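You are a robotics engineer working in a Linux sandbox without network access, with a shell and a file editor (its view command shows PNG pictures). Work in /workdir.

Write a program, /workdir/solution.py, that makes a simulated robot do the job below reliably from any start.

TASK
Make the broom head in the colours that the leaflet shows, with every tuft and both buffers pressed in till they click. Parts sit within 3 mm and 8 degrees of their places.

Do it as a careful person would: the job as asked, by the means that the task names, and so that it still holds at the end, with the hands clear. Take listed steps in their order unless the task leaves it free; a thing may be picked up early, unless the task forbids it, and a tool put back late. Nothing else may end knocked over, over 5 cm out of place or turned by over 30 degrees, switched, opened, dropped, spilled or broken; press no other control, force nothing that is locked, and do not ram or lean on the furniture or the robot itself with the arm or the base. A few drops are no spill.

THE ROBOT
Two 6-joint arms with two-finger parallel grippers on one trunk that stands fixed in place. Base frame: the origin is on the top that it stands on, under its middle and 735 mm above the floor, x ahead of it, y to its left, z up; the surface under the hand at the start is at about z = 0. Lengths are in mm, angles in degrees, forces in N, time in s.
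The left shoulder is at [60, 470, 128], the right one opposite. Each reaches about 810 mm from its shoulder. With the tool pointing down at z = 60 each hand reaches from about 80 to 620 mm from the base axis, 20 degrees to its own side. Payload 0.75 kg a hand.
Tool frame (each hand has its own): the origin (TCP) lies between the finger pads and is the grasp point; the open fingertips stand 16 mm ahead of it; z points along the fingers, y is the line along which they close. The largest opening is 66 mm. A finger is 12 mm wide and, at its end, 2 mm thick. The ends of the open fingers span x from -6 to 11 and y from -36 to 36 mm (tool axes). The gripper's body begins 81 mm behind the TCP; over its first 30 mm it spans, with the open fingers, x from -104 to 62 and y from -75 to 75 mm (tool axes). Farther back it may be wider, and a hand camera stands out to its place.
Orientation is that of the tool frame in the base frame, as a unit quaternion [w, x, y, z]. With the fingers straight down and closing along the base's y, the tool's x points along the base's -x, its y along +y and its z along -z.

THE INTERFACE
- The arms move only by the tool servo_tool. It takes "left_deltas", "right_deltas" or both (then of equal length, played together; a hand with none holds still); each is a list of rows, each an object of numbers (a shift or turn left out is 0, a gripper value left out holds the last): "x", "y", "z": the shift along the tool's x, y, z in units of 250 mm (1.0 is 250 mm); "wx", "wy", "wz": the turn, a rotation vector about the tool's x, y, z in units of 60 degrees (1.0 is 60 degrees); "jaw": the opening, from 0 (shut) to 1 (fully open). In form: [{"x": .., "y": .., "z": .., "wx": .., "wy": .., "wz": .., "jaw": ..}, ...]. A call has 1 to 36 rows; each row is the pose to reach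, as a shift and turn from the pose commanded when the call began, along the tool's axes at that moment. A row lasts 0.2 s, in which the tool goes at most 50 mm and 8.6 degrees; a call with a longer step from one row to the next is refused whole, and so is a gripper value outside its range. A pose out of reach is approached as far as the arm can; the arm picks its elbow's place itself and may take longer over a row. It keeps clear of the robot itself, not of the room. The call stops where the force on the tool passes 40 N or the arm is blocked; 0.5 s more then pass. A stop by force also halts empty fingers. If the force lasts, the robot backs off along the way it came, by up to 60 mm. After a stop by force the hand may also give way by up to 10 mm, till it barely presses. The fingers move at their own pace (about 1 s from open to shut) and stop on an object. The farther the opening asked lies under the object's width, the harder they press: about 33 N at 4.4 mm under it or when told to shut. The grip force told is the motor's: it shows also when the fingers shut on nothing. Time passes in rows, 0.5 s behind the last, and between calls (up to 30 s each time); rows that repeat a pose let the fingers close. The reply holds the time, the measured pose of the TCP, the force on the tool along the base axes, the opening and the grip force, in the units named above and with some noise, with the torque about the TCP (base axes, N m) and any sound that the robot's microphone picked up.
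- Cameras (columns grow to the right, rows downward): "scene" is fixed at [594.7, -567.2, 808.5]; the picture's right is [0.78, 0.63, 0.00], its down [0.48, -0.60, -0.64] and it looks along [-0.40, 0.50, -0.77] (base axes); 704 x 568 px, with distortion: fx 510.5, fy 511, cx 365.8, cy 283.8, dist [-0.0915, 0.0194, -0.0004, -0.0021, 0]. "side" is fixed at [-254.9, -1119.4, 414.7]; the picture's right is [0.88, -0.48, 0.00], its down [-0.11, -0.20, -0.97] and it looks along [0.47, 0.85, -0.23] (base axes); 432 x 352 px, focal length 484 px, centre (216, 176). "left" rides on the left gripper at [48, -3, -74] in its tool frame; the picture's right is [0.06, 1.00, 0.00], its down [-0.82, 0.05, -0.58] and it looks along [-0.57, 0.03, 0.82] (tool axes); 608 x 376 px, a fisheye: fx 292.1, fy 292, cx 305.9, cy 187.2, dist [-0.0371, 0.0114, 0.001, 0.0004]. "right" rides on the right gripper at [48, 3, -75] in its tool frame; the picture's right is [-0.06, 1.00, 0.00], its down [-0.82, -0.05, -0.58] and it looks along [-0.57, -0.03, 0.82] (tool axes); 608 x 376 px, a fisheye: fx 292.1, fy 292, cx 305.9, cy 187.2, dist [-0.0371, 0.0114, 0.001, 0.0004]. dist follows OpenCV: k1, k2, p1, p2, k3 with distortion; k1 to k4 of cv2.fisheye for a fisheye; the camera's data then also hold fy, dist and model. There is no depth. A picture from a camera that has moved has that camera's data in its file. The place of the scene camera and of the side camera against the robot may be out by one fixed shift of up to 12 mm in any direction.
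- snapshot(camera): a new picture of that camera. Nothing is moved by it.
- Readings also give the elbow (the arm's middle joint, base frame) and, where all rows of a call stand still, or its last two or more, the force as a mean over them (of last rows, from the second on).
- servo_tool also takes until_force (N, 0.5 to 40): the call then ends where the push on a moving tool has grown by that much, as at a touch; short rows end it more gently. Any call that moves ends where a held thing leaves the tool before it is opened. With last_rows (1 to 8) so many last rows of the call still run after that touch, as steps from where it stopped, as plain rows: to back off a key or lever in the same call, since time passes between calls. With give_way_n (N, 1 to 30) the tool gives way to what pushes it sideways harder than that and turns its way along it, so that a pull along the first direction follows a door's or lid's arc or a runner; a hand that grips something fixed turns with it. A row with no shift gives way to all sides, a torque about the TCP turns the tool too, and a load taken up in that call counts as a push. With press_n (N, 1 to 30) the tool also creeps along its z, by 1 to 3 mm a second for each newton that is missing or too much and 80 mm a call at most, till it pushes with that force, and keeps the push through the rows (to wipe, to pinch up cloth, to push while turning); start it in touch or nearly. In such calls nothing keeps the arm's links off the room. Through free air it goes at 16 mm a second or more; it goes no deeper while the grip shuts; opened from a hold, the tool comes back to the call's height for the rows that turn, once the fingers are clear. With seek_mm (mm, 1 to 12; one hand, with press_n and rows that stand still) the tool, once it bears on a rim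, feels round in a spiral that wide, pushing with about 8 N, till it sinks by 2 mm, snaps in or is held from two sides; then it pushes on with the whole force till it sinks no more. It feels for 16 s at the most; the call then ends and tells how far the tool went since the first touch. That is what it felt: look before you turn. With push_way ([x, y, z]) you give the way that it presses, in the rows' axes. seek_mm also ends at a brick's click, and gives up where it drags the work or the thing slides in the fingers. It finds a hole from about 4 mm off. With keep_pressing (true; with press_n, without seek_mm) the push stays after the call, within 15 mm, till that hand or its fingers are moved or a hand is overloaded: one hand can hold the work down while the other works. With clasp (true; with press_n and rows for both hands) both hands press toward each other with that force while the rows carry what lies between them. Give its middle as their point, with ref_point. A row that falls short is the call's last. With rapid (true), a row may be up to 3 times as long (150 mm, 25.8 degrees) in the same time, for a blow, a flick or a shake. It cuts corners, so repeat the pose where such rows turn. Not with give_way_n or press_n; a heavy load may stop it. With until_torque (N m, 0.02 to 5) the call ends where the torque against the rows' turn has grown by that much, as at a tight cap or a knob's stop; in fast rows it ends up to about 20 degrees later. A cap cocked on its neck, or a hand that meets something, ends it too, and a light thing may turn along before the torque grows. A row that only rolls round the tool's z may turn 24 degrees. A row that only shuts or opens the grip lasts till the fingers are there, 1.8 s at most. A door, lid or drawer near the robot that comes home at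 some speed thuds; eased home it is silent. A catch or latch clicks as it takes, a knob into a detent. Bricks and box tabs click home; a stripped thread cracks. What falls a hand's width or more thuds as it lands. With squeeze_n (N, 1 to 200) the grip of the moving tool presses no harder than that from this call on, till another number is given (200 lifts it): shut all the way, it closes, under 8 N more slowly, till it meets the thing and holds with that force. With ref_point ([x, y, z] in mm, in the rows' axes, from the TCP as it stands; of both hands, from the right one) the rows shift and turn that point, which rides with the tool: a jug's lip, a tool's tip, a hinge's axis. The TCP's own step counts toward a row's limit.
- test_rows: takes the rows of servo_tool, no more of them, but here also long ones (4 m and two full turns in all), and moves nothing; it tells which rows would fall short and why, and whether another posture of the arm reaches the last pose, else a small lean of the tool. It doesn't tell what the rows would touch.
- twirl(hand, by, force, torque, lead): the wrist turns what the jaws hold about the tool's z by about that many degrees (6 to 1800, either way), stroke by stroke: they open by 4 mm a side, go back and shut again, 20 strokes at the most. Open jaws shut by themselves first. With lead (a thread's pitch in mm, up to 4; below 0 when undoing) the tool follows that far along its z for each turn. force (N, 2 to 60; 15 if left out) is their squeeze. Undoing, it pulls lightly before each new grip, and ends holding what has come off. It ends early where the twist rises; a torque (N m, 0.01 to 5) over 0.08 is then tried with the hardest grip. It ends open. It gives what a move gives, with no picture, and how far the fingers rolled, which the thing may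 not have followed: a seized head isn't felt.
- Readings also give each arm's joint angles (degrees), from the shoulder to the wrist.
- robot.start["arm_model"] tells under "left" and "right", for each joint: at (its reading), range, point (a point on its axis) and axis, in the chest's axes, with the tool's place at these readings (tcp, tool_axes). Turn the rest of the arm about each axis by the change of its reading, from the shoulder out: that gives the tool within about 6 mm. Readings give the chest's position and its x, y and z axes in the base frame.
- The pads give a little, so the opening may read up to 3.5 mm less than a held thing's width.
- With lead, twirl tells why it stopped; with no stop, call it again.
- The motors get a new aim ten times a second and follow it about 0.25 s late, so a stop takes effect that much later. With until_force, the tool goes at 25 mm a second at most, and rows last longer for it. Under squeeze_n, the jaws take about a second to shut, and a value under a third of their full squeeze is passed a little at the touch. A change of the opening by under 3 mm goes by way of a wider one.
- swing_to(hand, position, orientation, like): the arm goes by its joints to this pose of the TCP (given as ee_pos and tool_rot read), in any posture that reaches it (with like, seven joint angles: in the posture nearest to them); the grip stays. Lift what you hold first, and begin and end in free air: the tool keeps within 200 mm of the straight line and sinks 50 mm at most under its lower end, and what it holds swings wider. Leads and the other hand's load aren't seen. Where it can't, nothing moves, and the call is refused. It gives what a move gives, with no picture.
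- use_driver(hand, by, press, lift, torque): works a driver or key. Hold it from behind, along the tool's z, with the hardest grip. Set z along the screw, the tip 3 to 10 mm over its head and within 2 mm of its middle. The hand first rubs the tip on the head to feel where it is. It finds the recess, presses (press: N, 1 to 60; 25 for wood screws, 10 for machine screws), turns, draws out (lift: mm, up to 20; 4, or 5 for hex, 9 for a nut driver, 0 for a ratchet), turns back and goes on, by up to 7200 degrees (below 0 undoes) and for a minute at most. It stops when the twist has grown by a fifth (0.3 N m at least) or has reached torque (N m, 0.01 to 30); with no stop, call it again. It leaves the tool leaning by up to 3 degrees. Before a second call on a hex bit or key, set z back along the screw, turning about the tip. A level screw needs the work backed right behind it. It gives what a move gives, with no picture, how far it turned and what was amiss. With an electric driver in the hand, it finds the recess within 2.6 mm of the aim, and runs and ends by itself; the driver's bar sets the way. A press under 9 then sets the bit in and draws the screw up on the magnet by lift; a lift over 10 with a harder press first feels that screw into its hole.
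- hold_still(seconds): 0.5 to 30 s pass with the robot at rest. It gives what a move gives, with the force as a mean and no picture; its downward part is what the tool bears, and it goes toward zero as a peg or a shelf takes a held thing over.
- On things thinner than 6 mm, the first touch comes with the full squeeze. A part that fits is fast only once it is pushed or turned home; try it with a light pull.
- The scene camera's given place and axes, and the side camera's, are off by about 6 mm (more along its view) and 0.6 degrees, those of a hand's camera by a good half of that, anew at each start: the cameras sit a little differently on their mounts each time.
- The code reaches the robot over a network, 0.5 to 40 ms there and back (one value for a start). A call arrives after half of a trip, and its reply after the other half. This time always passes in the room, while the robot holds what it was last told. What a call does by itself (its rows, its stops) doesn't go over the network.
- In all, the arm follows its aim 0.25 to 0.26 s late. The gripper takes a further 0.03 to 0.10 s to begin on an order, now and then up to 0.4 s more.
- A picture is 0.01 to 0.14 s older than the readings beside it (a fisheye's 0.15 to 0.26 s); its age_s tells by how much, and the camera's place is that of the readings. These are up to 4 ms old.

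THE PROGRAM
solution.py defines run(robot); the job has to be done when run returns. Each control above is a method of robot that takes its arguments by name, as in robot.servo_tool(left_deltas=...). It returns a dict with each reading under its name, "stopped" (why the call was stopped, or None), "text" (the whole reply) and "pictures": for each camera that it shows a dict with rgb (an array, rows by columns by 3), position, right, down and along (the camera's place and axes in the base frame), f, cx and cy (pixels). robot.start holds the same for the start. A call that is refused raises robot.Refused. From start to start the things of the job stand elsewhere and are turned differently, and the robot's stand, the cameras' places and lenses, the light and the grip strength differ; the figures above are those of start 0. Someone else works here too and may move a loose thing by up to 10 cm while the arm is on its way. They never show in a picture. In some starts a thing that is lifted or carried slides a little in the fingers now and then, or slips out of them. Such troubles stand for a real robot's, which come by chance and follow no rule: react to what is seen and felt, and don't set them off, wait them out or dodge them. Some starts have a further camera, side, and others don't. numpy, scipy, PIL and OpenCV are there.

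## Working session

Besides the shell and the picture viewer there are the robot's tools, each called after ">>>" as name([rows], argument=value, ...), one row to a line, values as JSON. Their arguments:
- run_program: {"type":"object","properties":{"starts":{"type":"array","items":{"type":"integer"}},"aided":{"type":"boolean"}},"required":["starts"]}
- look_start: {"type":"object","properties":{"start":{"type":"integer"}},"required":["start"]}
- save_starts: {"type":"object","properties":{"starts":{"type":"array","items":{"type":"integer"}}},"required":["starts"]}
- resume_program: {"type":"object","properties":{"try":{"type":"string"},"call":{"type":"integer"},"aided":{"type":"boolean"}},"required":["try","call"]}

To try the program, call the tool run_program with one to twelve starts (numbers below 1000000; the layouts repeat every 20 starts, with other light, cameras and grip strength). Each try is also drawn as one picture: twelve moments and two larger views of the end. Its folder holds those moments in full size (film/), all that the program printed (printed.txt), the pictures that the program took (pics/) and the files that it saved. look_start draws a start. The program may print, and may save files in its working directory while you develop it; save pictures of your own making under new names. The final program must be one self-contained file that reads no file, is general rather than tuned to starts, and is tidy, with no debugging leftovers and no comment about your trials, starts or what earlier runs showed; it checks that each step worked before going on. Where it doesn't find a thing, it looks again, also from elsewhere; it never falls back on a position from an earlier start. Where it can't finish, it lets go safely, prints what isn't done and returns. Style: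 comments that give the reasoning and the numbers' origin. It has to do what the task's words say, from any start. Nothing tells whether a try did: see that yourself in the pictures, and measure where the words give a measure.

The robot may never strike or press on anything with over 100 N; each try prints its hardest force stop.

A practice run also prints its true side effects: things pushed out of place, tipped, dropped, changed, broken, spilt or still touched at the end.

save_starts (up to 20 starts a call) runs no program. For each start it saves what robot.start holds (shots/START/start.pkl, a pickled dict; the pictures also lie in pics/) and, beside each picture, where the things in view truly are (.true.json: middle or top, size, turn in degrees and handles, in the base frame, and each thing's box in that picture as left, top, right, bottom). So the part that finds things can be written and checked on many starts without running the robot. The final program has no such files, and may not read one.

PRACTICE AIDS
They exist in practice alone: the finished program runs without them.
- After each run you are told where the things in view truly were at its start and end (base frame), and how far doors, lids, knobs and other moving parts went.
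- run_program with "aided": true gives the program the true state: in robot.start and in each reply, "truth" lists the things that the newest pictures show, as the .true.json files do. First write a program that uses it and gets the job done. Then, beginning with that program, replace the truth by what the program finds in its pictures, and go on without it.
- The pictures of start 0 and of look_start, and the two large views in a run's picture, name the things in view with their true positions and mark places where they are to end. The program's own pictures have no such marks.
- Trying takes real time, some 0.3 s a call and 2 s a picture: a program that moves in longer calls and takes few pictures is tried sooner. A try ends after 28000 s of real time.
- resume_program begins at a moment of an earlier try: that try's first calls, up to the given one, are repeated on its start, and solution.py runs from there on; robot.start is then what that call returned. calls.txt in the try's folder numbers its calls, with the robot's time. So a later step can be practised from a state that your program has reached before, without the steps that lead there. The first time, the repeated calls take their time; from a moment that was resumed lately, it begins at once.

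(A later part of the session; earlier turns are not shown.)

```bash
cd /workdir && cat src/d_fit.py src/e_find.py
```

```text
# A tuft from the tip of its peg up: peg, metal ferrule, cone of bristles. A buffer is a disc with a bore.
PEG_R, PEG_LENGTH, FERRULE_R, FERRULE_TO, HEAD_R, HEAD_TO, TUFT_LENGTH = 5.7, 13.5, 7.8, 22.0, 12.3, 78.0, 80.0
TAPER = (HEAD_R - FERRULE_R) / (HEAD_TO - FERRULE_TO)
BUFFER_R, BUFFER_HEIGHT, BORE_R = 17.45, 16.0, 4.2
STRETCH = np.linspace(-1, 1, 5)         # an outline is made of stretches of five points


def ramp(x, zero, one):
    return np.clip((x - zero) / (one - zero), 0, 1)


def cone_radius(h):
    return FERRULE_R + TAPER * (h - FERRULE_TO)


def outline_table(rims, flanks):
    """Stretches of a round part's outline as rows of (h, r, angle, side, then what they count for).

    Angles go round the axis from the side that faces the eye. The last five numbers: weight as a
    colour edge seen end-on and from the side, the same as a silhouette, and the side that metal is on.
    """
    rows = [(h, r, a + 0.33 * STRETCH, 0, *use) for h, r, angles, use in rims for a in angles]
    rows += [(h, r, 0, side, *use) for h, r, use in flanks for side in (-1, 1)]
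    return np.array([np.broadcast_arrays(*row, STRETCH)[:-1] for row in rows]).transpose(1, 0, 2)


NEAR, FAR, ROUND = (-0.8, 0, 0.8), (2.2, 3.14, 4.08), np.arange(8) * np.pi / 4
TUFT_OUTLINE = outline_table(
    [(0, PEG_R, NEAR, (0, 0.4, 0, 0, 0)),
     (PEG_LENGTH, FERRULE_R, NEAR, (0, 2, 0, 0, 1)), (FERRULE_TO, FERRULE_R, NEAR, (0, 2, 0, 0, -1)),
     (HEAD_TO, HEAD_R, NEAR, (0.7, 0.5, 1, 0, 0)), (HEAD_TO + 1, HEAD_R, FAR, (0.7, 0.7, 1, 1, 0))],
    [(6 + 4 * STRETCH, PEG_R, (0, 0.4, 0, 0, 0))]
    + [(h + 5 * STRETCH, cone_radius(h + 5 * STRETCH), (0, 1, 0, 1, 0)) for h in (29, 42, 55, 68)])
BUFFER_OUTLINE = outline_table(
    [(BUFFER_HEIGHT, BORE_R, ROUND, (1, 1, 0, 0, 0)), (BUFFER_HEIGHT, BUFFER_R, FAR, (1, 1, 1, 1, 0)),
     (0, BUFFER_R, NEAR, (1, 1, 1, 1, 0))],
    [(8 + 7 * STRETCH, BUFFER_R, (0, 1, 0, 1, 0))])


class Part:
    """A tuft or a buffer: the middle of its underside (foot) and the way its axis points from there."""

    def __init__(self, kind, foot, axis=UP):
        self.kind, self.foot, self.axis = kind, np.array(foot, float), np.array(axis, float)
        self.is_tuft = kind != "buffer"
        self.length = TUFT_LENGTH if self.is_tuft else BUFFER_HEIGHT

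    @property
    def upright(self):
        return self.axis[2] > 0.97

    def at(self, h):
        return self.foot + np.multiply.outer(h, self.axis)

    def radius(self, h):
        return cone_radius(np.clip(h, FERRULE_TO, TUFT_LENGTH)) if self.is_tuft else BUFFER_R

    def out_of(self, p, axes):
        """From the frame of a tool with this pose into the base frame."""
        return Part(self.kind, p + axes @ self.foot, axes @ self.axis)

    def into(self, p, axes):
        return Part(self.kind, (self.foot - p) @ axes, self.axis @ axes)

    def distance(self, points):
        """From points to the part's surface; below 0 inside."""
        h = (points - self.foot) @ self.axis
        across = np.linalg.norm(points - self.at(h), axis=-1) - self.radius(h)
        along = np.abs(h - self.length / 2) - self.length / 2
        return np.hypot(np.maximum(across, 0), np.maximum(along, 0)) + np.minimum(np.maximum(across, along), 0)


def outline_match(view, kind, feet, axes, blur, held=False):
    """For each of many poses of a part: how much of its outline the view bears out, and of how much.

    An outline counts where colour changes across it in one sense all along a stretch, where the
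    part's own kind ends at it, and where the ferrule makes it lighter and bluer on one side.
    """
    h, r, angle, side, *use = BUFFER_OUTLINE if kind == "buffer" else TUFT_OUTLINE
    edge_end_on, edge_side, shape_end_on, shape_side, metal = (x[:, 0] for x in use)
    up = np.sum((view.eye - feet) * axes, axis=1, keepdims=True)
    front = view.eye - feet - up * axes
    away = np.linalg.norm(front, axis=1, keepdims=True) + 1e-9
    front /= away
    # A cone's flanks are seen where the line of sight grazes it; from near its axis its head hides them.
    reach = BUFFER_R + 0 * up if kind == "buffer" else cone_radius(up)
    angle = (angle + side * np.arccos(np.clip(reach / away, -1, 1))[..., None])[..., None]
    sideways = ramp(away / np.maximum(up, 1e-9), 0.17, 0.32)
    feet, axes, front = (x[:, None, None] for x in (feet, axes, front))
    centres = feet + h[..., None] * axes
    pixels = view.project(centres + r[..., None] * (np.cos(angle) * front + np.sin(angle) * np.cross(axes, front)))
    normal = np.gradient(pixels, axis=2)[..., ::-1] * [1, -1]
    normal /= np.linalg.norm(normal, axis=-1, keepdims=True) + 1e-9
    du, dv = view.gradients(blur)
    change = (view.at(du, pixels) * normal[..., :1] + view.at(dv, pixels) * normal[..., 1:]).mean(axis=2) * blur
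    step = np.where(metal, metal * (change @ [0.5, 0.8, 0.3]), np.linalg.norm(change, axis=-1))
    edge = step / (np.abs(step) + 0.12)
    # The silhouette is tested 2 mm to either side of the outline.
    middle = feet + axes * (BUFFER_HEIGHT / 2 if kind == "buffer" else 55)
    outward = np.sign(np.sum((pixels - view.project(middle)) * normal, axis=-1, keepdims=True)) * normal
    outward *= 2 * blur * view.focal[0] / np.linalg.norm(centres - view.eye, axis=-1, keepdims=True)
    own = view.evidence[KINDS.index(kind)]
    shape = (view.at(own, pixels - outward) - view.at(own, pixels + outward)).mean(axis=2)
    seen = 1.0 if held else view.at(view.clear, pixels).min(axis=2)
    edge_weight = seen * (edge_end_on + sideways * (edge_side - edge_end_on))
    shape_weight = seen * (shape_end_on + sideways * (shape_side - shape_end_on)) * 0.6
    return np.sum(edge * edge_weight + shape * shape_weight, axis=1), np.sum(edge_weight + shape_weight, axis=1)


def match(views, kind, feet, axes, blur, held=False):
    """For each pose, how well the views bear out its outline: about 1 for a true one, little where little is seen."""
    feet, axes = np.broadcast_arrays(np.atleast_2d(feet), np.atleast_2d(axes))
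    found, sought = np.sum([outline_match(view, kind, feet, axes, blur, held) for view in views], axis=0)
    return found / (sought + 4) / (0.36 if kind == "cream" else 0.55)     # cream has faint edges on the board


def climb(score, start, steps, rounds):
    """Pattern search with a score that takes many rows at once: the best arguments near start."""
    best, steps = np.array(start, float), np.array(steps, float)
    one = np.concatenate([np.eye(len(best)), -np.eye(len(best))])
    moves = np.unique(np.concatenate([one, (one[:, None] + one).reshape(-1, len(best))]), axis=0)
    moves = moves[np.argsort(np.abs(moves).sum(axis=1))]        # a tie goes to standing still
    for _ in range(rounds):
        for _ in range(8):
            k = score(best + moves * steps).argmax()
            if k == 0:
                break
            best = best + moves[k] * steps
        steps /= 2
    return best


def square(reach, step):
    return level_grid(*[np.arange(-reach, reach + 0.01, step)] * 2, 0).reshape(-1, 3)


def fit_upright(views, part, reach=6.0):
    """Slide an upright part to where it matches best, and give that match."""
    feet = part.foot + square(reach, 1.5)
    foot = feet[match(views, part.kind, feet, UP, 1.4).argmax()]
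    xy = climb(lambda v: match(views, part.kind, np.c_[v, np.full(len(v), foot[2])], UP, 0.8), foot[:2], [0.6] * 2, 3)
    part.foot, part.axis = np.r_[xy, foot[2]], UP
    return match(views, part.kind, part.foot, UP, 0.8)[0]


def bend(part, across, v):
    """Poses near the part's: rows of v move its two ends along two ways across it, and all of it lengthwise."""
    low, high = (16, HEAD_TO) if part.is_tuft else (-24, BUFFER_HEIGHT)
    top = part.at(high) + v[:, :2] @ across
    axes = top - part.at(low) - v[:, 2:4] @ across
    axes /= np.linalg.norm(axes, axis=1, keepdims=True)
    return top - (high - v[:, 4:]) * axes, axes


def fit_free(views, part):
    """Move and turn a part that lies or leans to where it matches best, and give that match."""
    side = unit(np.cross(part.axis, [0.01, 0, 1]))
    across = np.array([side, np.cross(side, part.axis)])
    v = np.zeros(5)
    for blur, step, rounds in ((2.0, 2.5, 1), (1.4, 1.2, 1), (0.8, 0.6, 2)):
        v = climb(lambda v: match(views, part.kind, *bend(part, across, v), blur), v, [step] * 5, rounds)
    (part.foot,), (part.axis,) = bend(part, across, v[None])
    return match(views, part.kind, part.foot, part.axis, 0.8)[0]


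def fit_held(view, part, spread=1.0):
    """Move a part that is about there in the hand to where the view shows it, and give the match.

    The pads centre it between them, but it may lie farther in or out, pivot on them, and slide.
    """
    closing = view.tool[1][:, 1]
    across = np.array([np.cross(closing, part.axis), closing])
    expected = spread * np.array([5, 1.2, 9, 4, 4.0] if part.is_tuft else [5, 1.2, 6, 1.5, 3.0])

    def score(v, blur):
        return match([view], part.kind, *bend(part, across, v), blur, held=True) - 0.02 * np.sum((v / expected) ** 2, axis=1)

    v = np.zeros(5)
    for moved in ((0, 2), (0, 4), (2, 3), (0, 4)):      # two numbers at a time, each over twice what is expected
        trials = np.tile(v, (169, 1))
        trials[:, moved] += square(2, 1 / 3)[:, :2] * expected[list(moved)]
        v = trials[score(trials, 2.0).argmax()]
    for blur, step, rounds in ((1.6, 1.0, 1), (1.0, 0.5, 3)):
        v = climb(lambda v: score(v, blur), v, [step] * 5, rounds)
    (part.foot,), (part.axis,) = bend(part, across, v[None])
    return match([view], part.kind, part.foot, part.axis, 1.0, held=True)[0]
class Bench:
    """The things that stay put. BOXES are in the stock's frame: (x, y) of the middle, half sizes, top."""

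    BOXES = np.array([(82.5, 0, 167.5, 400, MAT_Z), (125, 230, 50, 115, RACK_Z), (125, -230, 50, 115, RACK_Z),
                      (0, 0, 52, 122, STEP_Z), (0, 0, 30, 190, STEP_Z), (0, 0, 38, 175, STEP_Z),
                      (0, 0, 38, 140, STOCK_Z)])
    SHEET, SHEET_SLOPE = (420, 297), 60     # the leaflet is an A3 sheet on a sloping stand

    def __init__(self, stock, arms):
        self.stock, self.arms, self.sheet = stock, arms, None

    @property
    def seats(self):
        """Where the tip of a peg rests in each hole: the stock's 14, then the racks', which go through."""
        racks = [np.c_[RACK_HOLES + rack, np.full(7, MAT_Z - STOCK_Z)] for rack in self.BOXES[1:3, :2]]
        return self.stock.at(np.concatenate([np.c_[STOCK_HOLES, np.full(14, -HOLE_DEPTH)]] + racks))

    def height(self, points, margin=0.0):
        """The top of what lies under these points; the table is at 0."""
        local = self.stock.local(points)
        top = np.zeros(local.shape[:-1])
        for x, y, half_x, half_y, z in self.BOXES:
            over = (np.abs(local[..., 0] - x) < half_x + margin) & (np.abs(local[..., 1] - y) < half_y + margin)
            top = np.where(over, np.maximum(top, z), top)
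        return top

    def distance_to_uprights(self, points):
        """From points to the leaflet on its stand, the arms' feet and the camera post; below 0 inside."""
        corner, axes = self.sheet
        along, up, out = np.moveaxis((points - corner) @ axes, -1, 0)
        gaps = [np.maximum(np.maximum(out, np.abs(along) - self.SHEET[0] / 2), np.maximum(-up, up - self.SHEET[1]))]
        for centre, radius, top in [((0, 0), 50, 900)] + [(arm.shoulder[:2], 105, 90) for arm in self.arms]:
            gaps.append(np.maximum(np.linalg.norm(points[..., :2] - centre, axis=-1) - radius, points[..., 2] - top))
        return np.min(gaps, axis=0)

    def interpret(self, view):
        """Give a view its colours and its evidence: per pixel, looks like each of KINDS or like none.

        Colours are ratios to the board's colour, which takes out light, exposure and cast. Typical logs
        (lightness, red-green, green-blue): cream (0, .04, .07), golden (-.6, .36, .72), dark (-1.6, .33,
        .27), rubber (-1.35, 0, -.08), stock (-.2, .25, .32), rack (-.85, .4, .25). Cream is so near the
        board's colour that the grain of the bristles has to be there too.
        """
        points = self.stock.at(level_grid(np.arange(-75, 245, 12), np.arange(-390, 391, 12), MAT_Z - STOCK_Z))
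        bare = points[(self.height(points, 12) == MAT_Z) & (view.sample(view.clear, points) > 0.9)]
        bare = bare[np.argsort(np.linalg.norm(bare - view.eye, axis=1))[:300]]
        if len(bare) >= 20:
            view.arm.board_colour = np.median(view.sample(view.rgb, bare), axis=0)
        view.colour = view.rgb / view.arm.board_colour
        r, g, b = np.log(smooth(view.colour, 1) + 0.02).transpose(2, 0, 1)
        light, red, yellow = (r + g + b) / 3, r - g, g - b
        grey = np.log(view.colour.mean(axis=2) + 0.1)
        grain = smooth(np.abs(smooth(grey, 0.7) - smooth(grey, 1.8)), 2)
        cream = (ramp(red + yellow, 0.02, 0.07) * ramp(red + yellow, 0.34, 0.26) * ramp(red, -0.01, 0.015)
                 * ramp(yellow, -0.03, 0.01) * ramp(light, -0.85, -0.55) * ramp(grain, 0.007, 0.014))
        golden = ramp(yellow, 0.42, 0.56) * ramp(red, 0.6, 0.5) * ramp(light, -1.7, -1.4)
        dark = ramp(light, -1.0, -1.3) * ramp(red, 0.12, 0.2) * ramp(red, 0.6, 0.5) * ramp(yellow, 0.62, 0.5)
        rubber = ramp(light, -0.85, -1.1) * ramp(red, 0.14, 0.08)
        # Thin lines are only mixed colours at edges.
        kinds = [smooth(cv2.morphologyEx(x, cv2.MORPH_OPEN, np.ones((5, 5))), 0.8) for x in (cream, golden, dark, rubber)]
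        view.evidence = kinds + [np.clip(1 - sum(kinds), 0, 1)]
        return view

    def find_sheet(self, views):
        """Place the leaflet by its light lower edge against the table behind the board, then by its sides."""
        xs, ys = np.arange(252.0, 330), np.arange(-150.0, 151, 6) - self.stock.place[1]
        light = np.log(mosaic(views, self.stock.at(level_grid(xs, ys, 4 - STOCK_Z))).mean(axis=2) + 0.05)
        rise = np.clip(np.nan_to_num(ndimage.gaussian_filter1d(light, 1.5, axis=0, order=1)), -0.1, 0.1)
        columns, slants = np.arange(len(ys)), np.tan(np.radians(np.arange(-8, 8.1, 0.5)))
        rows = np.arange(len(xs))[:, None, None] - slants[:, None] * (ys - ys.mean())
        lines = ndimage.map_coordinates(rise, [rows, columns + 0 * rows], order=1).mean(axis=2)
        i, k = np.unravel_index(lines.argmax(), lines.shape)
        foot = self.stock.at([xs[i], ys.mean(), 4 - STOCK_Z])
        # Its axes: to the right as it is read, up along the slope, and out of the paper.
        axes = rz(self.stock.place[3] + math.degrees(math.atan(slants[k])) - 90) @ rx(self.SHEET_SLOPE)
        half = self.SHEET[0] // 2
        along = np.arange(-half - 130.0, half + 131, 2)
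        light = np.log(mosaic(views, foot + level_grid(along, np.arange(6, 80, 6), 0) @ axes.T).mean(axis=2) + 0.05)
        rise = np.nan_to_num(ndimage.gaussian_filter1d(light, 1.5, axis=0, order=1)).mean(axis=1)
        self.sheet = foot + axes[:, 0] * (along[(rise[:-half] - rise[half:]).argmax()] + half), axes

    def read_leaflet(self, views):
        """The kind of tuft for each of STOCK_HOLES, from the panel "from above"; None if it is not plain.

        The panel is the sheet's lower right one. It draws the stock as a bar of 134 by 29 mm with
        the tufts as dots, 15.1 by 15.8 mm apart, which are told by their colour against the wood.
        """
        foot, axes = self.sheet
        picture = mosaic(views, foot + level_grid(np.arange(35.0, 215), np.arange(25.0, 110), 0) @ axes.T)
        logs = np.nan_to_num(np.log(picture + 0.05)).astype(np.float32)
        bar = np.pad(np.full((134, 29), 1 / (134 * 29)), 6, constant_values=-1 / (146 * 41 - 134 * 29))
        fits = cv2.matchTemplate(-logs[..., 2], bar.astype(np.float32), cv2.TM_CCORR)
        middle = np.array(np.unravel_index(fits.argmax(), fits.shape)) + (np.array(bar.shape) - 1) / 2
        dots = middle + STOCK_HOLES[:, ::-1] * [-15.1 / 40, 15.8 / 42]
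        dot, left, right = (View.at(smooth(logs, 1.0), (dots + [shift, 0])[:, ::-1]) for shift in (0, -7.5, 7.5))
        red, _, blue = (dot - (left + right) / 2).T
        kinds = np.select([(blue > 0.35) & (red > 0), (blue < 0.2) & (red > -0.05), red < -0.25], KINDS[:3], "")
        return kinds.tolist() if fits.max() > 0.5 and all(kinds) else None


def smooth(image, blur):
    return cv2.GaussianBlur(image, (0, 0), blur)


def mosaic(views, points):
    """The median colour of the points in the views that show them from near; NaN where none does."""
    colours = np.array([np.where(((view.sample(view.clear, points) > 0.9)
                                  & (np.linalg.norm(points - view.eye, axis=-1) < 430))[..., None],
                                 view.sample(view.colour, points), np.nan) for view in views])
    count = np.sum(~np.isnan(colours), axis=0)
    ordered = np.sort(colours, axis=0)      # NaN sorts last
    return sum(np.take_along_axis(ordered, k[None], axis=0)[0] for k in (np.maximum(count - 1, 0) // 2, count // 2)) / 2


def occupancy(views, points):
    """For each kind, 0 to 1: how well the views agree that it fills these points.

    A view in which a point looks like another part says nothing, as that part may stand in the way.
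    """
    votes = np.zeros((5, len(points)), np.float32)
    for view in views:
        weight = ramp(np.linalg.norm(points - view.eye, axis=1), 450, 300)
        near = np.flatnonzero(weight)
        if len(near):
            pixels = view.project(points[near])
            weight = weight[near] * view.at(view.clear, pixels)
            votes[:, near] += [weight * view.at(layer, pixels) for layer in view.evidence]
    return votes[:4] / (votes[:4] + 1.5 * votes[4] + 0.6)


def views_of(views, part, most=7):
    """The nearest views that show most of the part."""
    points = part.at(np.linspace(0, part.length, 5))
    shown = [view for view in views if view.sample(view.clear, points).mean() > 0.55]
    return sorted(shown, key=lambda view: np.linalg.norm(view.eye - points[2]))[:most]


class Search:
    """Finds loose parts in a set of views: the occupancy proposes poses, and their outlines decide."""

    PITCH, ORIGIN = 5.0, np.array([110.0, -570.0, 5.0])     # the grid covers the board and a hand's width round it

    def __init__(self, views, bench, known):
        self.views, self.bench = views, bench
        self.grid = self.ORIGIN + self.PITCH * np.moveaxis(np.indices((104, 229, 24)), 0, -1)
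        free = (self.grid[..., 2] > bench.height(self.grid, 3) + 1) & (bench.distance_to_uprights(self.grid) > 6)
        self.volume = np.zeros((4,) + free.shape, np.float32)
        self.volume[:, free] = occupancy(views, self.grid[free])
        for part in known:
            self.erase(part)

    def filled(self, kind, points):
        cells = np.moveaxis((points - self.ORIGIN) / self.PITCH, -1, 0)
        return ndimage.map_coordinates(self.volume[KINDS.index(kind)], cells, order=1)

    def fill(self, part):
        return self.filled(part.kind, part.at(np.linspace(0.4, 0.9, 6) * part.length)).mean()

    def erase(self, part):
        middle = ((part.at(part.length / 2) - self.ORIGIN) / self.PITCH).astype(int)
        near = tuple(slice(max(0, k - 14), k + 15) for k in middle)
        self.volume[(slice(None),) + near] *= part.distance(self.grid[near]) > 6

    def upright(self, kind):
        """Parts that stand on what is under them, or in a hole there."""
        floor = self.grid[:, :, 0] * [1, 1, 0]
        floor[..., 2] = self.bench.height(floor)
        if kind == "buffer":        # a black disc with none around it
            r = self.PITCH * np.hypot(*np.mgrid[-6:7, -6:7])
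            disc, around = r < 15, (r > 24) & (r < 32)
            signs = ndimage.convolve(self.filled(kind, floor + 11 * UP), disc / disc.sum() - around / around.sum())
        else:
            signs = smooth(np.mean([self.filled(kind, floor + h * UP) for h in range(30, 67, 9)], axis=0), 0.7)
        for place in peaks(signs, 7, 0.3)[:12]:
            x, y, z = floor[place]
            heights = {z, float(self.bench.height(floor[place], 6)), float(self.bench.height(floor[place], -6))}
            if kind != "buffer":
                heights |= {seat[2] for seat in self.bench.seats if math.dist(seat[:2], (x, y)) < 8}
            parts = [Part(kind, (x, y, z)) for z in heights]
            views = views_of(self.views, parts[0])
            if len(views) >= 2:
                yield max(((fit_upright(views, part), part) for part in parts), key=lambda found: found[0])

    def tilted(self, kind):
        """Parts at any angle through the densest spots that are left."""
        n = np.arange(400)
        z = 1 - 1.4 * (n + 0.5) / len(n)        # a spiral of directions, down to 24 degrees under the level
        axes = np.c_[np.sqrt(1 - z * z) * np.cos(2.4 * n), np.sqrt(1 - z * z) * np.sin(2.4 * n), z]
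        for cell in peaks(ndimage.gaussian_filter(self.volume[KINDS.index(kind)], 1.0), 7, 0.3)[:10]:
            if kind == "buffer":
                ways = axes[z > -0.1][::2]
                feet = self.grid[cell] - ways * BUFFER_HEIGHT / 2
            else:
                ways = np.tile(axes, (6, 1))
                feet = self.grid[cell] - ways * np.repeat(np.arange(28, 74, 9), len(n))[:, None]
                sign = np.mean([self.filled(kind, feet + h * ways) for h in range(27, 76, 8)], axis=0)
                sunk = np.any([p[:, 2] < self.bench.height(p, -5) for p in (feet + 5 * ways, feet + 75 * ways)], axis=0)
                best = np.argsort(sunk - sign)[:150]
                feet, ways = feet[best], ways[best]
            views = views_of(self.views, Part(kind, feet[0], ways[0]))
            if len(views) >= 2:
                order = np.argsort(-match(views, kind, feet, ways, 2.0))
                # Which end is the head shows only in the details, so the best pose each way round is refined.
                for k in {order[0], order[(ways[order] @ ways[order[0]] < 0).argmax()]}:
                    part = Part(kind, feet[k], ways[k])
                    yield fit_free(views, part), part

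    def parts(self, wanted):
        """The best parts, as many of each kind as wanted at the most."""
        found, doubtful = [], []

        def take(candidates, least):
            for quality, part in sorted(candidates, key=lambda candidate: -candidate[0]):
                if quality > least and self.fill(part) > 0.2 and sum(p.kind == part.kind for p in found) < wanted[part.kind]:
                    found.append(part)
                    self.erase(part)
                else:
                    doubtful.append((quality, part))

        take([candidate for kind in KINDS if wanted[kind] for candidate in self.upright(kind)], 0.7)
        short = [kind for kind in KINDS if sum(part.kind == kind for part in found) < wanted[kind]]
        take(doubtful + [candidate for kind in short for candidate in self.tilted(kind)], 0.5)
        return found


def peaks(values, width, least):
    """Indices of the local maxima above least, highest first."""
    found = np.argwhere((values == ndimage.maximum_filter(values, width)) & (values > least))
    return sorted(map(tuple, found), key=lambda index: -values[index])
```

```bash
cd /workdir && cat src/f_plan.py src/g_job.py
```

```text
# Heights of the TCP: fingertips clear a set tuft (102 high) at OVER, and so does a held tuft at CARRY.
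OVER, CARRY = 140.0, 190.0


@lru_cache
def hand_points(opening):
    """Points on the fingers, as the hand's camera shows them, and on the body, as the robot's description bounds it."""
    z = np.arange(16.0, -81, -6)
    low, high, thick = (np.interp(-z, (-16, 0, 20, 45, 62), sizes)
                        for sizes in ((-1, -6, -10, -17, -22), (10, 12, 17, 26, 32), (2, 6, 10, 16, 26)))
    fingers = [np.c_[x, side * (opening / 2 + y), z] for x in (low, (low + high) / 2, high)
               for y in (0 * z, thick) for side in (-1, 1)]

    def box(*spans):
        grid = np.stack(np.meshgrid(*[np.linspace(a, b, round((b - a) / 17) + 1) for a, b in spans]), -1).reshape(-1, 3)
        return grid[np.any((grid == grid.min(axis=0)) | (grid == grid.max(axis=0)), axis=1)]

    body = box((-104, 62), (-75, 75), (-111, -81)), box((34, 62), (-17, 17), (-81, -64)), box((-45, 45), (-45, 45), (-240, -111))
    return np.concatenate(fingers), np.concatenate(body)


class Grasp:
    """A way to hold a part: its axis leans against the fingers, foot toward the camera, and a point on it is at pad."""

    def __init__(self, kind, lean, pad, h):
        axis = -ry(lean)[:, 2]
        self.held, self.lean = Part(kind, pad - h * axis, axis), lean
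        self.by_tips = pad[2] > 0

    @staticmethod
    def all_for(kind):
        """Some lean lets the camera see the foot; more gives reach; much takes up what lies, by the fingertips."""
        if kind == "buffer":
            return [Grasp(kind, lean, (4, 0, 10), 10.5) for lean in (8, 18, 28, 45, 90)]
        return ([Grasp(kind, lean, (2.5, 0, 0), 70) for lean in (14, 22, 29, 35)]
                + [Grasp(kind, lean, (4, 0, 7), 62) for lean in (35, 48, 58, 68, 90, -90)])


def opening_for(part, letting_go=False):
    """7 mm to spare on each side when coming down on a part, 3 mm when letting go between others."""
    return 2 * (HEAD_R if part.is_tuft else BUFFER_R) + (6 if letting_go else 14)


def aligned(held, place, axes):
    """The pose nearest to this attitude that has the held part at place."""
    axes = shortest_turn(axes @ held.axis, place.axis) @ axes
    return place.foot - axes @ held.foot, axes


class Planner:
    """Chooses hand, grasp and attitude so that the hand keeps clear of everything, and the next move of a part."""

    def __init__(self, bench, arms):
        self.bench, self.arms = bench, arms

    def crowding(self, p, axes, opening, others):
        """A cost for the hand's way straight down to this pose; infinite if it would touch anything."""
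        fingers, body = (p + points @ axes.T for points in hand_points(opening))
        beside_board = np.abs(self.bench.stock.local(body)[:, 1]) > 400     # other work, up to 45 mm high, lies there
        floor = np.maximum(self.bench.height(body, 10), 45 * beside_board)
        gaps = [(fingers[:, 2] - self.bench.height(fingers, 2)).min() * 4, (body[:, 2] - floor).min() - 4]
        points = np.concatenate([fingers, body])
        gaps.append(self.bench.distance_to_uprights(points).min() - 8)
        low = points[points[:, 2] < 125]
        for other in others:
            near = low[np.linalg.norm(low - other.at(other.length / 2), axis=1) < 100]
            if len(near):
                gaps.append(other.distance(near + np.arange(0, 81, 16)[:, None, None] * UP).min() - 2)
        return np.inf if min(gaps) < 0 else np.sum(6 * np.exp(-np.array(gaps) / 4))

    def best_pose(self, arm, held, place, others, letting_go=False):
        """(cost, pose) of the best turn of the hand about the part's axis that has the held part at place."""
        frame = rz(heading(place.axis)) @ ry(math.degrees(math.acos(min(1, place.axis[2]))))
        upright = shortest_turn(DOWN @ held.axis, UP) @ DOWN
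        poses = []
        for roll in range(0, 360, 15):
            axes = frame @ rz(roll) @ upright
            p = place.foot - axes @ held.foot
            if axes[2, 2] < -0.3 and abs(axes[2, 1]) < 0.35:       # from above, with the fingers side by side
                strain = max(arm.strain(p, axes), arm.strain(np.r_[p[:2], OVER], axes))
                if strain < 1 and arm.strain(*arm.within_reach(np.r_[p[:2], CARRY], axes)) < 1.05:
                    poses.append((2 * strain ** 4 + 5 * abs(axes[2, 1]), (p, axes)))
        best = np.inf, None
        for cost, pose in sorted(poses, key=first):
            if cost < best[0]:
                best = min(best, (cost + self.crowding(*pose, opening_for(held, letting_go), others), pose), key=first)
        return best

    def is_free(self, place, others):
        """No other part is at this place or over it."""
        h = np.linspace(0, place.length, 9)
        column = place.at(h) + np.arange(0, 81, 10)[:, None, None] * UP
        return all((other.distance(column) - place.radius(h)).min() > 3 for other in others)

    def stands(self, kind):
        """Where a part may wait between two grasps: a tuft in a rack or lying on the board, a buffer on the board."""
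        spots = self.bench.stock.at(level_grid((-40, 20, 95, 150, 205), (-340, -260, -70, 0, 70, 260, 340), MAT_Z - STOCK_Z))
        spots = spots[self.bench.height(spots, 30) == MAT_Z]
        if kind == "buffer":
            return [Part(kind, spot) for spot in spots]
        axes = [rz(yaw) @ unit([HEAD_TO, 0, HEAD_R - PEG_R]) for yaw in range(0, 360, 90)]
        lying = [Part(kind, spot + PEG_R * UP - 40 * axis * [1, 1, 0], axis) for spot in spots for axis in axes]
        return ([Part(kind, seat) for seat in self.bench.seats[len(STOCK_HOLES):]]
                + [part for part in lying if np.all(self.bench.height(part.at([0, 40, 80]), 14) == MAT_Z)])

    def next_move(self, part, goals, others, relays):
        """(cost, arm, grasp, pose to pick at, place) for the first leg of the part's best way to a goal.

        The way goes by that many stands. It is found backward from the goals; None if there is none.
        """
        grasps = Grasp.all_for(part.kind)

        @lru_cache(None)
        def way(arm, grasp, place, letting_go):
            if place.is_tuft and not (place.upright or grasp.by_tips) or (place in goals and abs(grasp.lean) > 35):
                return np.inf, None
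            return self.best_pose(arm, grasp.held, place, others, letting_go)

        def best_leg(start, ends):
            best = (np.inf,)
            for grasp in grasps:
                for arm in self.arms:
                    cost = abs(grasp.lean) / 10 + grasp.by_tips
                    if cost + ends[0][0] < best[0]:
                        picking, pose = way(arm, grasp, start, False)
                        for rest, end in ends:
                            total = cost + picking + rest + math.dist(start.foot, end.foot) / 200
                            if total < best[0]:
                                best = min(best, (total + way(arm, grasp, end, True)[0], arm, grasp, pose, end), key=first)
            return best

        ends = [(0, goal) for goal in goals if self.is_free(goal, others)]
        stands = [stand for stand in self.stands(part.kind) if relays and self.is_free(stand, others)]
        for _ in range(relays):
            ends = sorted([(best_leg(stand, ends)[0], stand) for stand in stands if ends], key=first)
            ends = [end for end in ends if end[0] < np.inf]
        move = best_leg(part, ends) if ends else (np.inf,)
        return move if move[0] < np.inf else None
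# Poses for the left hand's camera, mirrored for the right: x from the stock, y, z, yaw and lean.
FIRST_LOOKS = (215, 20, 215), (215, -40, 240), (250, 80, 240), (180, 20, 260), (290, 20, 260)
CALIBRATION_LOOKS = (0, 30, 150, -50, 0), (-20, 60, 150, -30, 20), (10, 60, 170, 50, -10), (70, 200, 200, 0, 0), (100, 260, 170, -20, 10)
STATIONS = ((45, 40, 220, 0), (95, 100, 220, 0), (45, 160, 220, 0), (45, 220, 220, -45), (145, 220, 220, -45),
            (145, 220, 220, 0), (65, 230, 220, 0), (95, 280, 220, 45), (195, 280, 220, 45), (195, 280, 220, 90),
            (45, 340, 220, 0), (45, 460, 220, 0), (145, 400, 270, -90), (245, 400, 270, -90))


class Job:
    def __init__(self, robot):
        self.arms = [Arm(robot, "left"), Arm(robot, "right")]
        self.calibration = Calibration(self.arms)
        self.bench = self.planner = None
        self.seats, self.placed, self.loose = [], [], []
        self.busy = None        # the arm that is over the work
        self.held = None        # what it holds, in its tool's frame
        self.views = []         # pictures of the loose parts as they are now

    # Moving about

    @staticmethod
    def parked(arm):
        return np.array([300, 450 * arm.side, 280.0]), attitude(0)

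    def use(self, arm):
        """Only one arm is over the work at a time."""
        if self.busy not in (None, arm):
            self.travel(self.busy, *self.parked(self.busy))
        self.busy = arm

    def travel(self, arm, p, axes, jaw=None):
        """Rise, cross above the tufts and come down to a pose. The hand turns well short of the leaflet."""
        self.use(arm)
        height = CARRY if self.held and self.held.is_tuft else OVER
        short = [self.calibration.stock.place[0] + 140 if self.calibration.stock else np.inf, np.inf, np.inf]
        ends = [(np.r_[at[:2], max(at[2], height)], turned) for at, turned in (arm.pose, (p, axes))]
        way = [ends[0]] + [(np.minimum(at, short), turned) for at, turned in ends if max(ends[0][0][0], p[0]) > short[0]] + [ends[1]]
        arm.move(*[arm.within_reach(*pose) for pose in way + [(p, axes)]], jaw=jaw)

    @staticmethod
    def rise(arm, z=OVER):
        p, axes = arm.pose
        arm.move(arm.within_reach(np.r_[p[:2], max(p[2], z)], axes), step=25)

    # Looking

    def calibrate(self, arm):
        """Find the stock, then see it and a rack from several sides."""
        for x, y, z in FIRST_LOOKS:
            self.travel(arm, np.array([x, arm.side * y, z], float), attitude(0))
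            if self.calibration.add(arm.look()):
                break
        else:
            raise Trouble("the stock is not to be seen")
        x0, y0 = self.calibration.stock.place[:2]
        for x, y, z, yaw, lean in CALIBRATION_LOOKS:
            arm.move((np.array([x0 + x, y0 + arm.side * y, z]), attitude(arm.side * yaw, lean)))
            self.views.append(arm.look())
            self.calibration.add(self.views[-1])

    def survey(self, arm, nth=0):
        """Pictures of an arm's half of the bench; each further round is taken from other places."""
        shift, spin = ((0, 0, 0), 0) if nth % 2 == 0 else ((-30, 35, -30), -20)
        views = []
        for station in STATIONS:
            p = (np.add(station[:3], shift) + [self.calibration.stock.place[0], 0, 0]) * [1, arm.side, 1]
            pose = p, attitude(arm.side * (station[3] + spin), -20)
            arm.move(pose) if views else self.travel(arm, *pose, jaw=66)
            views.append(arm.look())
        return views

    def get_to_know_the_bench(self):
        for arm in self.arms:
            arm.swing(*self.parked(arm))
        for arm in self.arms:
            self.calibrate(arm)
            for view in self.survey(arm):
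                self.views.append(view)
                self.calibration.add(view, refit=False)
            self.calibration.fit()
        self.bench = Bench(self.calibration.stock, self.arms)
        self.planner = Planner(self.bench, self.arms)
        for view in self.views:
            view.place(view.arm.error)
            self.bench.interpret(view)
        for nth in range(1, 4):
            self.bench.find_sheet(self.views)
            kinds = self.bench.read_leaflet(self.views)
            if kinds:
                break
            self.views += [self.bench.interpret(view) for arm in self.arms for view in self.survey(arm, nth)]
        else:
            raise Trouble("the leaflet could not be read")
        self.seats = [Part(kind, seat) for kind, seat in zip(kinds, self.bench.seats)]
        self.seats += [Part("buffer", self.bench.stock.at([*pin, STEP_Z - STOCK_Z])) for pin in PINS]
        self.take_stock()

    def empty_seats(self, kind):
        return [seat for seat in self.seats if seat.kind == kind and seat not in self.placed]

    def missing(self):
        return {kind: len(self.empty_seats(kind)) - sum(part.kind == kind for part in self.loose) for kind in KINDS}

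    def take_stock(self):
        """Forget the loose parts that the pictures no longer show in their places, and search them for the missing."""
        def still_there(part):
            views = [view for view in views_of(self.views, part, 5) if np.linalg.norm(view.eye - part.foot) < 380]
            return len(views) < 3 or (fit_upright if part.upright else fit_free)(views, part) > 0.55

        self.loose = list(filter(still_there, self.loose))
        if any(self.missing().values()):
            self.loose += Search(self.views, self.bench, self.placed + self.loose).parts(self.missing())

    def search(self, near, nth):
        """Look for what is missing: on the side where it was last, then on the other."""
        for arm in sorted(self.arms, key=lambda arm: -arm.side * near[1]):
            self.views += [self.bench.interpret(view) for view in self.survey(arm, nth)]
            self.take_stock()
            if not any(self.missing().values()):
                return

    # Handling

    def pick(self, arm, part, grasp, axes):
        """Look at the part from just above, as it may have been moved, and take it."""
        self.views = []
        # The fingers hide nothing that lies 14 degrees from their direction, seen from the camera.
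        sight, camera = axes @ ry(-14)[:, 2], axes @ [48, 0, -74]
        middle = part.at(part.length / 2)
        p = middle - camera - sight * (middle[2] - camera[2] - OVER) / sight[2]
        for aside in (0,) if part.upright else (-35, 35):       # only two views tell how high a tilted part is
            self.travel(arm, p + aside * axes[:, 1] * [1, 1, 0], axes, jaw=opening_for(part))
            self.views.append(self.bench.interpret(arm.look()))
        self.loose.remove(part)
        if (fit_upright(self.views, part, 12) if part.upright else fit_free(self.views, part)) < 0.55:
            raise Trouble(f"the {part.kind} part is no longer where it was")
        self.views = []
        p, axes = aligned(grasp.held, part, axes)
        over = arm.within_reach(np.r_[p[:2], OVER], axes)
        arm.move(over, over, (p + 8 * UP, axes), step=20)
        arm.settle(p, axes, across=1.3, height=1.5)
        arm.grip(0)
        self.held = grasp.held
        self.check_grip(arm)

    def check_grip(self, arm):
        """The pads give, so the opening reads up to 3.5 mm under the part's width."""
        if not -7 < arm.gap - 2 * self.held.radius(self.held.length) < 2:
            raise Trouble(f"the {self.held.kind} part is not properly in the hand")

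    def see_held(self, arm):
        """Measure how the part sits in the hand; it may have slid."""
        view = self.bench.interpret(arm.look())
        self.check_grip(arm)
        for spread in (1, 2.5):
            part = self.held.out_of(*view.tool)
            if fit_held(view, part, spread) > 0.6:
                self.held = part.into(*view.tool)
                return view
        raise Trouble(f"the {self.held.kind} part is not to be seen in the hand")

    def drift(self, view, place):
        """How far from their reckoned places this view shows the holes around place."""
        rims = self.bench.seats * [1, 1, 0] + self.bench.height(self.bench.seats)[:, None] * UP
        pixels = find_holes(view)
        shifts = [seen - rim for rim in rims if math.dist(rim[:2], place.foot[:2]) < 65
                  for seen in view.on_plane(pixels, rim[2]) if math.dist(seen, rim) < 6]
        return np.median(shifts, axis=0) if shifts else np.zeros(3)

    def put(self, arm, place):
        """Bring the held part to place. In a seat it has to click; a stand only has to take it."""
        def plan():
            cost, pose = self.planner.best_pose(arm, self.held, place, self.placed + self.loose, letting_go=True)
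            if cost == np.inf:
                raise Trouble(f"no room for the hand with the {place.kind} part")
            return pose

        p, axes = plan()
        if place.is_tuft:       # a tuft that has swung in the fingers must not go down between the others
            self.travel(arm, np.r_[p[:2], CARRY], axes)
            self.see_held(arm)
            p, axes = plan()
        self.travel(arm, np.r_[p[:2], OVER], axes)
        is_seat = place in self.seats
        depth = (PIN_TOP if is_seat and not place.is_tuft else self.bench.height(place.foot)) - place.foot[2]
        # After a second miss the aim goes round a circle, as a peg finds its hole from 2 mm off.
        for aside in [0 * UP] * 2 + list(2.5 * ring(5)):
            view = self.see_held(arm)
            p, axes = aligned(self.held, place, axes)
            p = p + self.drift(view, place) + aside
            if self.press_in(arm, p, axes, max(depth, 0), is_seat):
                self.let_go(arm)
                (self.placed if is_seat else self.loose).append(place if is_seat else Part(place.kind, place.foot, place.axis))
                return
            self.rise(arm)
        raise Trouble(f"the {place.kind} part would not go in")

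    def press_in(self, arm, p, axes, depth, click):
        """Go down to this pose, the last depth mm of it into a hole or onto a pin. Tells whether the part is home."""
        foot, clicks = self.held.foot, arm.clicks

        def left():
            at, turned = arm.pose
            return (at + turned @ foot - p - axes @ foot)[2]

        arm.move(arm.within_reach(np.r_[p[:2], OVER], axes), (p + (depth + 8) * UP, axes), step=15)
        arm.settle(p + (depth + 3) * UP, axes, foot, across=0.5, height=1.2, tries=6)
        arm.move((p + (2 if depth else 0) * UP, axes), step=2.5, in_touch=True)
        if not depth:
            return True
        base = arm.ik(*arm.command)
        for force in (4, 9, 15, 22) if click else (3,):
            if arm.clicks > clicks or (force > 4 and left() > depth - 3):       # the second: it stands on the rim
                break
            arm.servo([arm.fk(base + arm.give(foot, -force * UP))] * 2)
        home = arm.clicks > clicks if click else left() < depth / 2
        # Let the joints' load off first, or the hand would jump as it lets go; 2 N remain so as not to pull.
        arm.servo([arm.fk(arm.q + arm.sag + arm.give(foot, -2 * UP))] * 2)
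        return home

    def let_go(self, arm):
        arm.grip(opening_for(self.held, letting_go=True))
        self.held = None
        self.rise(arm)

    def recover(self):
        """After a trouble: get the hand up, and stand what it still holds somewhere safe."""
        arm = self.busy
        if self.held and arm.gap < 5:
            self.held = None
        if not self.held:
            arm.grip(max(arm.gap, 30))
        self.rise(arm, CARRY)
        arm.swing(*arm.pose)
        if self.held:
            others = self.placed + self.loose
            stands = [(self.planner.best_pose(arm, self.held, stand, others, True)[0] + 3 * (not stand.upright), stand)
                      for stand in self.planner.stands(self.held.kind) if self.planner.is_free(stand, others)]
            self.put(arm, min(stands, key=first)[1])

    def next_move(self, kind):
        """The outermost part goes first, which leaves the ones that both arms reach for the last seats."""
        parts = sorted((part for part in self.loose if part.kind == kind),
                       key=lambda part: -abs(self.bench.stock.local(part.foot)[1]))
        for relays in range(4):
            for part in parts:
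                others = [other for other in self.placed + self.loose if other is not part]
                move = self.planner.next_move(part, self.empty_seats(kind), others, relays)
                if move:
                    return part, *move[1:]
        raise Trouble(f"no {kind} part is found that can be brought to a seat")

    def work(self):
        self.get_to_know_the_bench()
        for kind in KINDS:      # the order of the leaflet's steps
            troubles, near = 0, np.zeros(3)
            while self.empty_seats(kind):
                try:
                    part, arm, grasp, (near, axes), place = self.next_move(kind)
                    self.pick(arm, part, grasp, axes)
                    self.put(arm, place)
                except Trouble as trouble:
                    print(f"Trying again: {trouble}.")
                    troubles += 1
                    if troubles > 5:
                        raise
                    self.recover()
                    self.search(near, troubles - 1)


def run(robot):
    job = Job(robot)
    try:
        job.work()
    except Trouble as trouble:
        print(f"Stopped: {trouble}.")
    job.use(None)
    print(len(job.placed), "placed")
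```

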